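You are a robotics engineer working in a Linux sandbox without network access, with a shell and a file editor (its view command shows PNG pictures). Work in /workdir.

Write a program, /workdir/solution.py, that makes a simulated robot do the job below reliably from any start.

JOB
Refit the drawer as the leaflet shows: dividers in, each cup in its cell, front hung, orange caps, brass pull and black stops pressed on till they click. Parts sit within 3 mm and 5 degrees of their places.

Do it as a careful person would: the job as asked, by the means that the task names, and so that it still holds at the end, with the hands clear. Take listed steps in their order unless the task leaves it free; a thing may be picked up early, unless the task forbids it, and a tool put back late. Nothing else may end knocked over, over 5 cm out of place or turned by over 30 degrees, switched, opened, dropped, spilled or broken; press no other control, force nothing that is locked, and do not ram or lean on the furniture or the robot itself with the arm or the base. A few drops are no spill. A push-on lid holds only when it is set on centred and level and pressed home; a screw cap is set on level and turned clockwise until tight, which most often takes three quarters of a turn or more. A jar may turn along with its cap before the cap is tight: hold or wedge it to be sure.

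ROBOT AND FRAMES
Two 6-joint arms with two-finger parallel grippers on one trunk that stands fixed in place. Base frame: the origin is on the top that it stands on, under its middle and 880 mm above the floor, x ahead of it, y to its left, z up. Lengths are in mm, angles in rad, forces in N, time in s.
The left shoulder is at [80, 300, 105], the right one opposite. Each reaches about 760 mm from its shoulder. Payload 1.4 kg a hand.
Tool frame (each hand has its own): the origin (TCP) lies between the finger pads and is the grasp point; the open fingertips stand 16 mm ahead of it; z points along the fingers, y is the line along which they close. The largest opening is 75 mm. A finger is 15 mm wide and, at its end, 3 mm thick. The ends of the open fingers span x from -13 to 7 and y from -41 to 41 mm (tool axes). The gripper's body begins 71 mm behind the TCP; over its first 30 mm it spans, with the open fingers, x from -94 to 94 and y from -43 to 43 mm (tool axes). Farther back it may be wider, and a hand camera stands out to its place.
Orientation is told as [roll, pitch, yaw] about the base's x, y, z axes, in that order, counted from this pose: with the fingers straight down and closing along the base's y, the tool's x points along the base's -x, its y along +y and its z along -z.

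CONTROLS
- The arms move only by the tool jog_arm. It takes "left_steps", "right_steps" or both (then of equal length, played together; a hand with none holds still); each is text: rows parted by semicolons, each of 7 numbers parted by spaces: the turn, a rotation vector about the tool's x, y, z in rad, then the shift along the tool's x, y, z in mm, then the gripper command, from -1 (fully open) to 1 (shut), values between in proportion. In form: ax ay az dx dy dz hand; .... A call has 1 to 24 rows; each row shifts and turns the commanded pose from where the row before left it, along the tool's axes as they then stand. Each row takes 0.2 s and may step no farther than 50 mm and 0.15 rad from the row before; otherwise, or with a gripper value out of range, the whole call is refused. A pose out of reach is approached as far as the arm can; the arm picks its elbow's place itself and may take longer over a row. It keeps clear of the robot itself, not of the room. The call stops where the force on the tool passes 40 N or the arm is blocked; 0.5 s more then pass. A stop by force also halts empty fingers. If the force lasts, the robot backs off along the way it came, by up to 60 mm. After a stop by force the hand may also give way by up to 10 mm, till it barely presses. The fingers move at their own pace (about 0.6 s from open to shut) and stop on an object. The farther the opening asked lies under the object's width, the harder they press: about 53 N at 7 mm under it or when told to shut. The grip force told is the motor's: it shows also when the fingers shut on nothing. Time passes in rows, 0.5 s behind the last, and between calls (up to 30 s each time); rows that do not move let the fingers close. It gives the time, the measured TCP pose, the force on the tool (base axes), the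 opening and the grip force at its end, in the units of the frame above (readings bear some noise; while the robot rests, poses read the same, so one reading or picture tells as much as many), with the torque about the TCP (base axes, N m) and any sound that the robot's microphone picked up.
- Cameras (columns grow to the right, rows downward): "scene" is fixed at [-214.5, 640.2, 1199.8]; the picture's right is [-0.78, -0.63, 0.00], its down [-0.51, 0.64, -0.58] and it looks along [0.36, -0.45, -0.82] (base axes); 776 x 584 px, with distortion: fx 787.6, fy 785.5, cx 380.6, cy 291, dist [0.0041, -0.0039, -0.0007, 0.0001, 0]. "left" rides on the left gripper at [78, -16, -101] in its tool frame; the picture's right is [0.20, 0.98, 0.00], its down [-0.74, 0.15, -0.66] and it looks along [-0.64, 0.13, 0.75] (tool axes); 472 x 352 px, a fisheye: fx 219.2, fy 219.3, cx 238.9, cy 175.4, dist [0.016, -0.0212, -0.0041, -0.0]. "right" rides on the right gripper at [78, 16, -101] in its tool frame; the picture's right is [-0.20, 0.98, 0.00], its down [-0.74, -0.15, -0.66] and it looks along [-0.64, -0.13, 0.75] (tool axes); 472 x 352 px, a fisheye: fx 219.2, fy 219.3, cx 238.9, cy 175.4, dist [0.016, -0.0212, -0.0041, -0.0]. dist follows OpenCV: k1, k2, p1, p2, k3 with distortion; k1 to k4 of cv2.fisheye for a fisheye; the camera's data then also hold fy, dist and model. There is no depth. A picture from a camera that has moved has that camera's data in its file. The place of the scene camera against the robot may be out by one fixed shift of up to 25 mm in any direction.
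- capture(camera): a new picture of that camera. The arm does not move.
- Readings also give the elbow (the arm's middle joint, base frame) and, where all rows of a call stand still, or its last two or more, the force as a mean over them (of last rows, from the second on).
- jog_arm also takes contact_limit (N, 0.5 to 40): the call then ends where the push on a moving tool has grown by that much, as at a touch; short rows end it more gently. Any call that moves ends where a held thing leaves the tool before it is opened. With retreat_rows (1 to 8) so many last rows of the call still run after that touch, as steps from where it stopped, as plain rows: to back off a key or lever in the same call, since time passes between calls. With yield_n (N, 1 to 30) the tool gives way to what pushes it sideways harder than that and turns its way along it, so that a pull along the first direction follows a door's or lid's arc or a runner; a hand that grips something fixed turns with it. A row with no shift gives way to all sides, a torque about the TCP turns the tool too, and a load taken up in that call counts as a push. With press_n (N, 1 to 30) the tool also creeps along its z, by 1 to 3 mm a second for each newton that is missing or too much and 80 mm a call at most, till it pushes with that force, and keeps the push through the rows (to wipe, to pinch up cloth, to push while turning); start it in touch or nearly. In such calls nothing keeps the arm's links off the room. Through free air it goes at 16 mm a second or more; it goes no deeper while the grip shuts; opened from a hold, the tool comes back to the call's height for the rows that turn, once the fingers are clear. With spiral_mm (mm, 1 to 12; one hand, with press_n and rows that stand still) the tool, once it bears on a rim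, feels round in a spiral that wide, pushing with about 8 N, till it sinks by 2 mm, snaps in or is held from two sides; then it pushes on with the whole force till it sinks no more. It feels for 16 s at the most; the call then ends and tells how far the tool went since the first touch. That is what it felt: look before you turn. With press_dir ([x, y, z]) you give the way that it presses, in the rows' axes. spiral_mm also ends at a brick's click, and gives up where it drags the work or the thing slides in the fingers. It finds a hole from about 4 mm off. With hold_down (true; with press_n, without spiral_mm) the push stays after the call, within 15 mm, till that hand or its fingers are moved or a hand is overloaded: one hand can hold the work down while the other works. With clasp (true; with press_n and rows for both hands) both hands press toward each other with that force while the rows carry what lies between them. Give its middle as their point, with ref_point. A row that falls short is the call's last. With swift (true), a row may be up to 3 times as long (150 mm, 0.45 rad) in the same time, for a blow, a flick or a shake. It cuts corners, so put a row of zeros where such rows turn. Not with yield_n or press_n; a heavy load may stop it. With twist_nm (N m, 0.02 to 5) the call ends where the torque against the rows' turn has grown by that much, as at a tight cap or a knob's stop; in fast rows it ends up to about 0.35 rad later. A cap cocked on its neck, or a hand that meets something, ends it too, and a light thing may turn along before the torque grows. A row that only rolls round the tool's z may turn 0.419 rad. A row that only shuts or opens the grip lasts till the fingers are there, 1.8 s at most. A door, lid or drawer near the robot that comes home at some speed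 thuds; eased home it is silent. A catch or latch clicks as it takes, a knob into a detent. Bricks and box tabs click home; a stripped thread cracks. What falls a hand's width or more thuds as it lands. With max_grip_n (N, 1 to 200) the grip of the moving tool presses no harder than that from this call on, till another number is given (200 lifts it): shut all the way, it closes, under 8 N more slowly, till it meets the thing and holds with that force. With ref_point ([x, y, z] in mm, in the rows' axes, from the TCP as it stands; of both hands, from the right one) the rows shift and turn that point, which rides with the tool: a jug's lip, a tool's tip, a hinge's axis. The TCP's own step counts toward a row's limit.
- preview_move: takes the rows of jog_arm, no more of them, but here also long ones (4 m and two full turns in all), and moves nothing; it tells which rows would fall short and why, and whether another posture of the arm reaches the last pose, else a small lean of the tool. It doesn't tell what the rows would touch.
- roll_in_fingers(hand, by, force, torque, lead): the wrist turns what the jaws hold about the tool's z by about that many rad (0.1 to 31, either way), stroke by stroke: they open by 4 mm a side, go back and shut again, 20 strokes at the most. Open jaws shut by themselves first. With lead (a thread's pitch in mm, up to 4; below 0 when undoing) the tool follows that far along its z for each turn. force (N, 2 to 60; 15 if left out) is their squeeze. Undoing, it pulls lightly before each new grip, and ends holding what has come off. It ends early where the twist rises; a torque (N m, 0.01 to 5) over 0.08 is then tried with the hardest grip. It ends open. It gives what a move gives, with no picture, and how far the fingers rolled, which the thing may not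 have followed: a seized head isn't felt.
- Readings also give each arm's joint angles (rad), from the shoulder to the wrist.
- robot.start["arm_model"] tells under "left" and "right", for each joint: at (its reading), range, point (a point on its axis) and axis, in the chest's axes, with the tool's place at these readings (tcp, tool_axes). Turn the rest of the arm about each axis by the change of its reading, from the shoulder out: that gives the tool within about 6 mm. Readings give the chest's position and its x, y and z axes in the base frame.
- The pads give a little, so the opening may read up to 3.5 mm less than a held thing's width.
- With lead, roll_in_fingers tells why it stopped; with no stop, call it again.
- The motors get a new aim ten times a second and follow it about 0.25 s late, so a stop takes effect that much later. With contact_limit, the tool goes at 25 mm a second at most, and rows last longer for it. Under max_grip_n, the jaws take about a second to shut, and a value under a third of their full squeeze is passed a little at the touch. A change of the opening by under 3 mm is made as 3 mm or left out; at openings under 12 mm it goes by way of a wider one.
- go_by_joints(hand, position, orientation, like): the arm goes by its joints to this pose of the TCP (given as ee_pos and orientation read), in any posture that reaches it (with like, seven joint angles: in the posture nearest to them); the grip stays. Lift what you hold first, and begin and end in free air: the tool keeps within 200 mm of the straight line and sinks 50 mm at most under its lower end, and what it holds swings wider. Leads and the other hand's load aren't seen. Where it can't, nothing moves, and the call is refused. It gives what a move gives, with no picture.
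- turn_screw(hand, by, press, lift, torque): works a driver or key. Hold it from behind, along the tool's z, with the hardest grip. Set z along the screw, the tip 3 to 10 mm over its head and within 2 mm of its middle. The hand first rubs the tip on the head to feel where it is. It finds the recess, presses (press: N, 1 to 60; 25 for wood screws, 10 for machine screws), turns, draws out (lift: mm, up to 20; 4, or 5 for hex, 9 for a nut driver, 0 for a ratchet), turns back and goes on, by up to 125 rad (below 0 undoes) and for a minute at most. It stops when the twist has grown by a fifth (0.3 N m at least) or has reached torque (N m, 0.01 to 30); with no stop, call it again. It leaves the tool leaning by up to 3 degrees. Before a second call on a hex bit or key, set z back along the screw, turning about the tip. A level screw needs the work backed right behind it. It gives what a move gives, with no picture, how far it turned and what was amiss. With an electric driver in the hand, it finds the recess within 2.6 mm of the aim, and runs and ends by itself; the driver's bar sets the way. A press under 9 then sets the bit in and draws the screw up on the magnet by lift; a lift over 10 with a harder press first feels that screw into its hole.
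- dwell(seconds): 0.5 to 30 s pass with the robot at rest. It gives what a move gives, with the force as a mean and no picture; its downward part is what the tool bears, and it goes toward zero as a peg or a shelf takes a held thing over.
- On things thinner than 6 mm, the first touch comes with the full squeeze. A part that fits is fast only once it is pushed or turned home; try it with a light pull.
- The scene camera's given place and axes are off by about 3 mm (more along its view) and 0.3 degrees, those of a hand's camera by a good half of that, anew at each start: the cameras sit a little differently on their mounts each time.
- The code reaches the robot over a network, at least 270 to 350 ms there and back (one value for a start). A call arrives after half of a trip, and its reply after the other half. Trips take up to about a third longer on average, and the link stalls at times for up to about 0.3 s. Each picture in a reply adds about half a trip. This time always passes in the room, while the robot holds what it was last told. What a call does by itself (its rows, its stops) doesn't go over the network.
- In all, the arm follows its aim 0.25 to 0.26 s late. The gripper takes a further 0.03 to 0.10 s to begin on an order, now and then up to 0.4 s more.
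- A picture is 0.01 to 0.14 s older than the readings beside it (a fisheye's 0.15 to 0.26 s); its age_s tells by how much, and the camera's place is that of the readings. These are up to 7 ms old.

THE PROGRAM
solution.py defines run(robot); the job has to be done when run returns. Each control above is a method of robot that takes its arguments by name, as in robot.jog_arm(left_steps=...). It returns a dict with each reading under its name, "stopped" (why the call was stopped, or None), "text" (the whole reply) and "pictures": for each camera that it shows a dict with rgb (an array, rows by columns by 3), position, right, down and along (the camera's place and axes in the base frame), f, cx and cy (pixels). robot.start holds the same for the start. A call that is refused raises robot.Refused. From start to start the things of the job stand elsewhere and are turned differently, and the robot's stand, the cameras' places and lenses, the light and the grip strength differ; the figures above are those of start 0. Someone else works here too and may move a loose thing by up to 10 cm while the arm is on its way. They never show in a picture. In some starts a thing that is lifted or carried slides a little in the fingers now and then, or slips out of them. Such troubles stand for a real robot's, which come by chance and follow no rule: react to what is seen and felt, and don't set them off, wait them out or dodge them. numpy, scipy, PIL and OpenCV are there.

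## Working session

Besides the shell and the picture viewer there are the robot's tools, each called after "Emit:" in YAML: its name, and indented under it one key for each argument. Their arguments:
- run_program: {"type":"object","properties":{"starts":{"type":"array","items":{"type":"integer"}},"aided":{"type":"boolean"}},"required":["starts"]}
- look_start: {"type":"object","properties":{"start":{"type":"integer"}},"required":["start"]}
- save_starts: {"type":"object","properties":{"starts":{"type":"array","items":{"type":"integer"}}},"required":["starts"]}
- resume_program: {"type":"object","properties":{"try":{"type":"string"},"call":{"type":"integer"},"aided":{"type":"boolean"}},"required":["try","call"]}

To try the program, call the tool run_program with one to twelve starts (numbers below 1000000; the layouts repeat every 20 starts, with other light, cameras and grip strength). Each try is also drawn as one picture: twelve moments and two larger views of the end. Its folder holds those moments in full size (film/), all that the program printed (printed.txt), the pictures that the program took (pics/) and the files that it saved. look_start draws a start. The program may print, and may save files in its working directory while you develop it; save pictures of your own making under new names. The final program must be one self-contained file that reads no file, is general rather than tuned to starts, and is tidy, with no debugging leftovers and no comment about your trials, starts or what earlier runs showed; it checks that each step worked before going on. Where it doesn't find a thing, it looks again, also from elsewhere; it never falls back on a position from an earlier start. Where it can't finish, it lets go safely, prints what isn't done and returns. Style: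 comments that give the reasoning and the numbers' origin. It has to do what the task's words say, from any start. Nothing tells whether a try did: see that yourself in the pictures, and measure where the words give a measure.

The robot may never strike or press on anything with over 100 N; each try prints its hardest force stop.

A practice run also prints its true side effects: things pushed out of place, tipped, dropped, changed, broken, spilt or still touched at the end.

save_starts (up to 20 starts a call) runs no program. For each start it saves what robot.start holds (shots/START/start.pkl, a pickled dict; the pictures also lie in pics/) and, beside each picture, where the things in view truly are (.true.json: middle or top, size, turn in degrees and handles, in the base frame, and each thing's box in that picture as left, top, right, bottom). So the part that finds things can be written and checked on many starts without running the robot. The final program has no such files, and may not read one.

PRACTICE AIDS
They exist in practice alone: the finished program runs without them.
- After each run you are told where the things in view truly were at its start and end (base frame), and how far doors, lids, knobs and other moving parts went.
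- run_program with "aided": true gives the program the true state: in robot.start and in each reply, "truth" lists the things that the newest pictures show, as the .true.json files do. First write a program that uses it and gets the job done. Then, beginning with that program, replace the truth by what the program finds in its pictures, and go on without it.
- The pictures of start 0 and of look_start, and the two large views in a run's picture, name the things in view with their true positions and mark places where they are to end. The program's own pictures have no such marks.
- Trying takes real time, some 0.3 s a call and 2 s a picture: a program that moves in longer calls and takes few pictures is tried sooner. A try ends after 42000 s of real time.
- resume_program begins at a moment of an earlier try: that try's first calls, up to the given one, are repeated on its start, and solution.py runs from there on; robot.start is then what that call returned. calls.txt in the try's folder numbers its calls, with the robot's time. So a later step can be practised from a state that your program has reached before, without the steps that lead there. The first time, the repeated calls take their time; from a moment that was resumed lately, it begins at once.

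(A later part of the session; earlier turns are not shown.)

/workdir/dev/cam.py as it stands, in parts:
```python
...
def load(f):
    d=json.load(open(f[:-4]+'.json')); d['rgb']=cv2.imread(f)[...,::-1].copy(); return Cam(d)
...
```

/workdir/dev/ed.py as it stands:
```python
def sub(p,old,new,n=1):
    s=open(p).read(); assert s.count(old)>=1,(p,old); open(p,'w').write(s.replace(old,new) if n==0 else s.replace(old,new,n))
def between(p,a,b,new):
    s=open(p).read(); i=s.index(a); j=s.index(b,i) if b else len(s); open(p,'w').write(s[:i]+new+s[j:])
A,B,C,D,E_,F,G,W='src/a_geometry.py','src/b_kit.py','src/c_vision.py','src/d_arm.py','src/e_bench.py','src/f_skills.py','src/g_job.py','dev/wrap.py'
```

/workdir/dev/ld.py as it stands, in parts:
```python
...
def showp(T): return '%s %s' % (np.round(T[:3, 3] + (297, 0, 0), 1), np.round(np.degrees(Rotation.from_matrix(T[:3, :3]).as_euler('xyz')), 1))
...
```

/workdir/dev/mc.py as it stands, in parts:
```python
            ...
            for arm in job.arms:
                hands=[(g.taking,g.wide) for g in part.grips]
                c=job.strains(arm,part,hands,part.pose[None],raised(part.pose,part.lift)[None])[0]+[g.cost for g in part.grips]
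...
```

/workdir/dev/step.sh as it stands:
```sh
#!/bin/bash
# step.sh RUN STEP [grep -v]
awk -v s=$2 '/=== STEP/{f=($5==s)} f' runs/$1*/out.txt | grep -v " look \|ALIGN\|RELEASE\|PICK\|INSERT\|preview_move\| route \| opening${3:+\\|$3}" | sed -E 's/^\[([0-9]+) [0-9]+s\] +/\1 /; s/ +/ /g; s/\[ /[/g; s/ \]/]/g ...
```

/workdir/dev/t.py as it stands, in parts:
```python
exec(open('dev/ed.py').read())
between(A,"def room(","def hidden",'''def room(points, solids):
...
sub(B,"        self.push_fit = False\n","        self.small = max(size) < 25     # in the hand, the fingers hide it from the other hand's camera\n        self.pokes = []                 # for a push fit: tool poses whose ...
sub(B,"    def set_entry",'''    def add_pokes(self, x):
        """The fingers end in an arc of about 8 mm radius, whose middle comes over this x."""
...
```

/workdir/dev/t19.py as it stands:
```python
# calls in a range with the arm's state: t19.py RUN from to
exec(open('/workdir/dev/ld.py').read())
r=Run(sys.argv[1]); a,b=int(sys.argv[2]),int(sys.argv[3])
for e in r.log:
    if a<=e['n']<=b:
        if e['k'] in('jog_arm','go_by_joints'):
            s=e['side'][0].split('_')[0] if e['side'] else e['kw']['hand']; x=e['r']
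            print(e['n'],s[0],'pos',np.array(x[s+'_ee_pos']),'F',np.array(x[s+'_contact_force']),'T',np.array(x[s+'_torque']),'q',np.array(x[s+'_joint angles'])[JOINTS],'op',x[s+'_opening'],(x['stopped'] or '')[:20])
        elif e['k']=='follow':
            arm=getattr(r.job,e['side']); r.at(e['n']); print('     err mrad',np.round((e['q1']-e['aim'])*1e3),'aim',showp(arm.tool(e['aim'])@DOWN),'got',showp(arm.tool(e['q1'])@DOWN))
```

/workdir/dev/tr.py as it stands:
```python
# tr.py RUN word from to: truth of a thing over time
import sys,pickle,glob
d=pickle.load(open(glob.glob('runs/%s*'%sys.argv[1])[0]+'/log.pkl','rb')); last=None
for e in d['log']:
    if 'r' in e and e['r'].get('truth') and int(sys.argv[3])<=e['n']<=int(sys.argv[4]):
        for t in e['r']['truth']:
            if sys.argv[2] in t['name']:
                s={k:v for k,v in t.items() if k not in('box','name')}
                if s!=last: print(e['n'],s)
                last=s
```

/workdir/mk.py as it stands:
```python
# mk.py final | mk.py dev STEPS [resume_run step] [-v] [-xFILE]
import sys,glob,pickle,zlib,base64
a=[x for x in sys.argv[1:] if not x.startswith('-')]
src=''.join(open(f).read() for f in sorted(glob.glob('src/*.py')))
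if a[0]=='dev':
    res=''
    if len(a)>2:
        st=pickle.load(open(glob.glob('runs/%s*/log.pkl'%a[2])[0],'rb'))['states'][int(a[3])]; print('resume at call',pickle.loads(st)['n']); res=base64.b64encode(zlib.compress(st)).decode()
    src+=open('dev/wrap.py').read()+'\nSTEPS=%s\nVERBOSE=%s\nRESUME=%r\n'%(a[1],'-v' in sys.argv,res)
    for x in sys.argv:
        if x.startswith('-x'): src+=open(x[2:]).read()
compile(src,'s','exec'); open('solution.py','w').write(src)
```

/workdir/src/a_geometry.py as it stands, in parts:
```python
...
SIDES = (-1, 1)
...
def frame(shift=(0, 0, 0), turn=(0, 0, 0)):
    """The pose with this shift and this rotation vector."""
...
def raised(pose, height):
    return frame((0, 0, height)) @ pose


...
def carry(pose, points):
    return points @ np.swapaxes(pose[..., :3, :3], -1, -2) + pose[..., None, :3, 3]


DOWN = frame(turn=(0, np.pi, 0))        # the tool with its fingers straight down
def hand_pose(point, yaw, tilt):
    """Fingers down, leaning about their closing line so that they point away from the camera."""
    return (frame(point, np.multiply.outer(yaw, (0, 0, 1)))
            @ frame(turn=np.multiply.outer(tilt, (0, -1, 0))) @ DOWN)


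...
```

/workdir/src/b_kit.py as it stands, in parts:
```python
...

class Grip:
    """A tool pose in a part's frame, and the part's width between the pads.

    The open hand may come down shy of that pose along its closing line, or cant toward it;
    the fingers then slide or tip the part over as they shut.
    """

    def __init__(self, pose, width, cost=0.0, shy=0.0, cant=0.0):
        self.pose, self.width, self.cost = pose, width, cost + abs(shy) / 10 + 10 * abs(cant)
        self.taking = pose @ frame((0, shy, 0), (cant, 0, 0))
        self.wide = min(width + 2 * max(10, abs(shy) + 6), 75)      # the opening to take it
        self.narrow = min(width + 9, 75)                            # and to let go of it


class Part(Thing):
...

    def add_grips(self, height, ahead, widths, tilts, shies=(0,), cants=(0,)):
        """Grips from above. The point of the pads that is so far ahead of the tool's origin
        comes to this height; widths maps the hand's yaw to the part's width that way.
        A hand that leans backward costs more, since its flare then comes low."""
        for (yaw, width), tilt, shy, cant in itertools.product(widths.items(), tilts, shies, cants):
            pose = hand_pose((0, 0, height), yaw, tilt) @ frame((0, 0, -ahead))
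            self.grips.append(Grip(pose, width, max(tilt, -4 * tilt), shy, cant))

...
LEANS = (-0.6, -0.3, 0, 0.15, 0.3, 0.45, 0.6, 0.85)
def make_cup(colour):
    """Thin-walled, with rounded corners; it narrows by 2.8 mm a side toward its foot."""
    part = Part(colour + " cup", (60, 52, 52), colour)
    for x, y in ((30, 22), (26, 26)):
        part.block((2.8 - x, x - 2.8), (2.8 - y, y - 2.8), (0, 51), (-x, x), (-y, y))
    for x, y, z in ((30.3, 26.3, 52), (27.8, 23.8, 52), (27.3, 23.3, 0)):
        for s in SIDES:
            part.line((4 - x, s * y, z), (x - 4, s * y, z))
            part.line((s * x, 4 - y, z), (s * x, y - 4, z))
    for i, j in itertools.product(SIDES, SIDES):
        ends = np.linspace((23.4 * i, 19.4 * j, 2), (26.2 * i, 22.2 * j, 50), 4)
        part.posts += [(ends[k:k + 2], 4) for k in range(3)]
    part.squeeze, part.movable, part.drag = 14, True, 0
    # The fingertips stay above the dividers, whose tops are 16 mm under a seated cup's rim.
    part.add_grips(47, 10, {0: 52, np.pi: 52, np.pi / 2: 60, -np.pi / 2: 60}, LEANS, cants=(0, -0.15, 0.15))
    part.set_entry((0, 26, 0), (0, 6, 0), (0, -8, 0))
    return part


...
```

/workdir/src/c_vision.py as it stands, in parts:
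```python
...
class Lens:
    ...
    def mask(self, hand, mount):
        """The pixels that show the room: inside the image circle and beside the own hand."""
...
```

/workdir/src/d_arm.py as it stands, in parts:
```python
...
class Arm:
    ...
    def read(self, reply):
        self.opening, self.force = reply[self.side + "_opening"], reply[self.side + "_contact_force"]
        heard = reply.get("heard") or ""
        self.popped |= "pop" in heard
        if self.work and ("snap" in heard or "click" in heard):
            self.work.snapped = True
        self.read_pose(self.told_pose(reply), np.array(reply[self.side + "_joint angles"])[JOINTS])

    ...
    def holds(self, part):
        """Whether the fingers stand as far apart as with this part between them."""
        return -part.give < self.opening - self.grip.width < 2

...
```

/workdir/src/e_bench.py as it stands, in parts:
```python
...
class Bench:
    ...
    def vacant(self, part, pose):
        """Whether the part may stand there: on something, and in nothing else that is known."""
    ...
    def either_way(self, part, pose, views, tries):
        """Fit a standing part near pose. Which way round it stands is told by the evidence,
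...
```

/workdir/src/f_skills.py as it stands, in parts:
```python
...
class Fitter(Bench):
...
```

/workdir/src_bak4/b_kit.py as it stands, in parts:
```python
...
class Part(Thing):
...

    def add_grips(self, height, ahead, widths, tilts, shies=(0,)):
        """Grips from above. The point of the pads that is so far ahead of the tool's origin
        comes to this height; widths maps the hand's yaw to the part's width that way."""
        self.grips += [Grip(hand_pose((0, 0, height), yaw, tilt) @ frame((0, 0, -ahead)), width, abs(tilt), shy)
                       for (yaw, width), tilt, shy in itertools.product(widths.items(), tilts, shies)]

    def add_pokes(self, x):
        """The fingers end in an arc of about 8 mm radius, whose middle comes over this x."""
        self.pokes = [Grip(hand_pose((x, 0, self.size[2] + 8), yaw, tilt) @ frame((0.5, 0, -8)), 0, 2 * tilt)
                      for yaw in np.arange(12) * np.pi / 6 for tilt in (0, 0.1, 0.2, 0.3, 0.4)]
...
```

Emit:
run_program:
  starts: [76,77]
  aided: true

```text
start 76: the program ran to its end; ended at 1224 s after 607 calls; force stops 0; side effects: none; picture: runs/027_start76/film.png
truly, at the start (base frame, mm): long divider middle [330.0, 408.0, 34.0], turned 0.0 degrees; long divider middle [330.0, 371.0, 34.0], turned 0.0 degrees; short divider middle [285.0, 334.0, 34.0], turned 0.0 degrees; short divider middle [285.0, 297.0, 34.0], turned 0.0 degrees; short divider middle [285.0, 260.0, 34.0], turned 0.0 degrees; short divider middle [285.0, 223.0, 34.0], turned 0.0 degrees; sage drawer front panel middle [340.0, -393.0, 62.0], turned 0.0 degrees; red insert cup middle [315.0, -309.0, 42.0], turned -90.0 degrees; blue insert cup middle [315.0, -227.0, 42.0], turned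 -90.0 degrees; yellow insert cup middle [407.0, -244.0, 42.0], turned -90.0 degrees; white insert cup middle [407.0, -326.0, 42.0], turned -90.0 degrees; brass edge pull middle [183.0, -292.0, 30.0], turned -90.0 degrees; locking cap middle [250.0, -213.0, 24.0], turned -90.0 degrees; rubber stop middle [250.0, -306.0, 23.0], turned -90.0 degrees; locking cap middle [250.0, -259.0, 24.0], turned -90.0 degrees; rubber stop middle [193.0, -213.0, 23.0], turned -90.0 degrees
truly, at the end (base frame, mm): long divider middle [330.0, 408.0, 34.0], turned 0.0 degrees; long divider middle [330.0, 371.0, 34.0], turned 0.0 degrees; short divider middle [285.0, 334.0, 34.0], turned 0.0 degrees; short divider middle [285.0, 297.0, 34.0], turned 0.0 degrees; short divider middle [285.0, 260.0, 34.0], turned 0.0 degrees; short divider middle [285.0, 223.0, 34.0], turned 0.0 degrees; sage drawer front panel middle [340.0, -393.0, 62.0], turned 0.0 degrees; red insert cup middle [298.0, 61.0, 56.0], turned -90.0 degrees; blue insert cup middle [366.0, -1.0, 56.0], turned -90.0 degrees; yellow insert cup middle [297.0, -61.0, 56.0], turned -93.0 degrees; white insert cup middle [231.0, 0.0, 56.0], turned -90.0 degrees; brass edge pull middle [183.0, -292.0, 30.0], turned -90.0 degrees; locking cap middle [250.0, -213.0, 24.0], turned -90.0 degrees; rubber stop middle [404.0, -120.0, 93.0], turned 30.0 degrees; locking cap middle [250.0, -259.0, 24.0], turned -90.0 degrees; rubber stop middle [404.0, 120.0, 93.0], turned -119.0 degrees
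Setback: the right arm cannot reach.
Setback: the left arm finds no clear way.
Setback: the yellow cup does not go in.
Not fitted: front, short divider, short divider, short divider, short divider, long divider, long divider, brass pull, orange cap, orange cap.

start 77: the program ran to its end; ended at 850 s after 487 calls; force stops 0; side effects: none; picture: runs/027_start77/film.png
truly, at the start (base frame, mm): long divider middle [330.0, 408.0, 34.0], turned 0.0 degrees; long divider middle [330.0, 371.0, 34.0], turned 0.0 degrees; short divider middle [285.0, 334.0, 34.0], turned 0.0 degrees; short divider middle [285.0, 297.0, 34.0], turned 0.0 degrees; short divider middle [285.0, 260.0, 34.0], turned 0.0 degrees; short divider middle [285.0, 223.0, 34.0], turned 0.0 degrees; sage drawer front panel middle [340.0, -393.0, 62.0], turned 0.0 degrees; red insert cup middle [315.0, -309.0, 42.0], turned -90.0 degrees; blue insert cup middle [315.0, -227.0, 42.0], turned -90.0 degrees; yellow insert cup middle [407.0, -244.0, 42.0], turned -90.0 degrees; white insert cup middle [407.0, -326.0, 42.0], turned -90.0 degrees; brass edge pull middle [183.0, -292.0, 30.0], turned -90.0 degrees; locking cap middle [250.0, -213.0, 24.0], turned -90.0 degrees; rubber stop middle [250.0, -306.0, 23.0], turned -90.0 degrees; locking cap middle [250.0, -259.0, 24.0], turned -90.0 degrees; rubber stop middle [193.0, -213.0, 23.0], turned -90.0 degrees
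truly, at the end (base frame, mm): long divider middle [330.0, 408.0, 34.0], turned 0.0 degrees; long divider middle [330.0, 371.0, 34.0], turned 0.0 degrees; short divider middle [285.0, 334.0, 34.0], turned 0.0 degrees; short divider middle [285.0, 297.0, 34.0], turned 0.0 degrees; short divider middle [285.0, 260.0, 34.0], turned 0.0 degrees; short divider middle [285.0, 223.0, 34.0], turned 0.0 degrees; sage drawer front panel middle [340.0, -393.0, 62.0], turned 0.0 degrees; red insert cup middle [296.0, 60.0, 56.0], turned 88.0 degrees; blue insert cup middle [364.0, -2.0, 56.0], turned -93.0 degrees; yellow insert cup middle [295.0, -60.0, 56.0], turned -90.0 degrees; white insert cup middle [227.0, -1.0, 56.0], turned -90.0 degrees; brass edge pull middle [183.0, -292.0, 30.0], turned -90.0 degrees; locking cap middle [250.0, -213.0, 24.0], turned -90.0 degrees; rubber stop middle [404.0, 120.0, 93.0], turned -59.0 degrees; locking cap middle [250.0, -259.0, 24.0], turned -90.0 degrees; rubber stop middle [404.0, -120.0, 93.0], turned 58.0 degrees
Not fitted: front, short divider, short divider, short divider, short divider, long divider, long divider, brass pull, orange cap, orange cap.
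```

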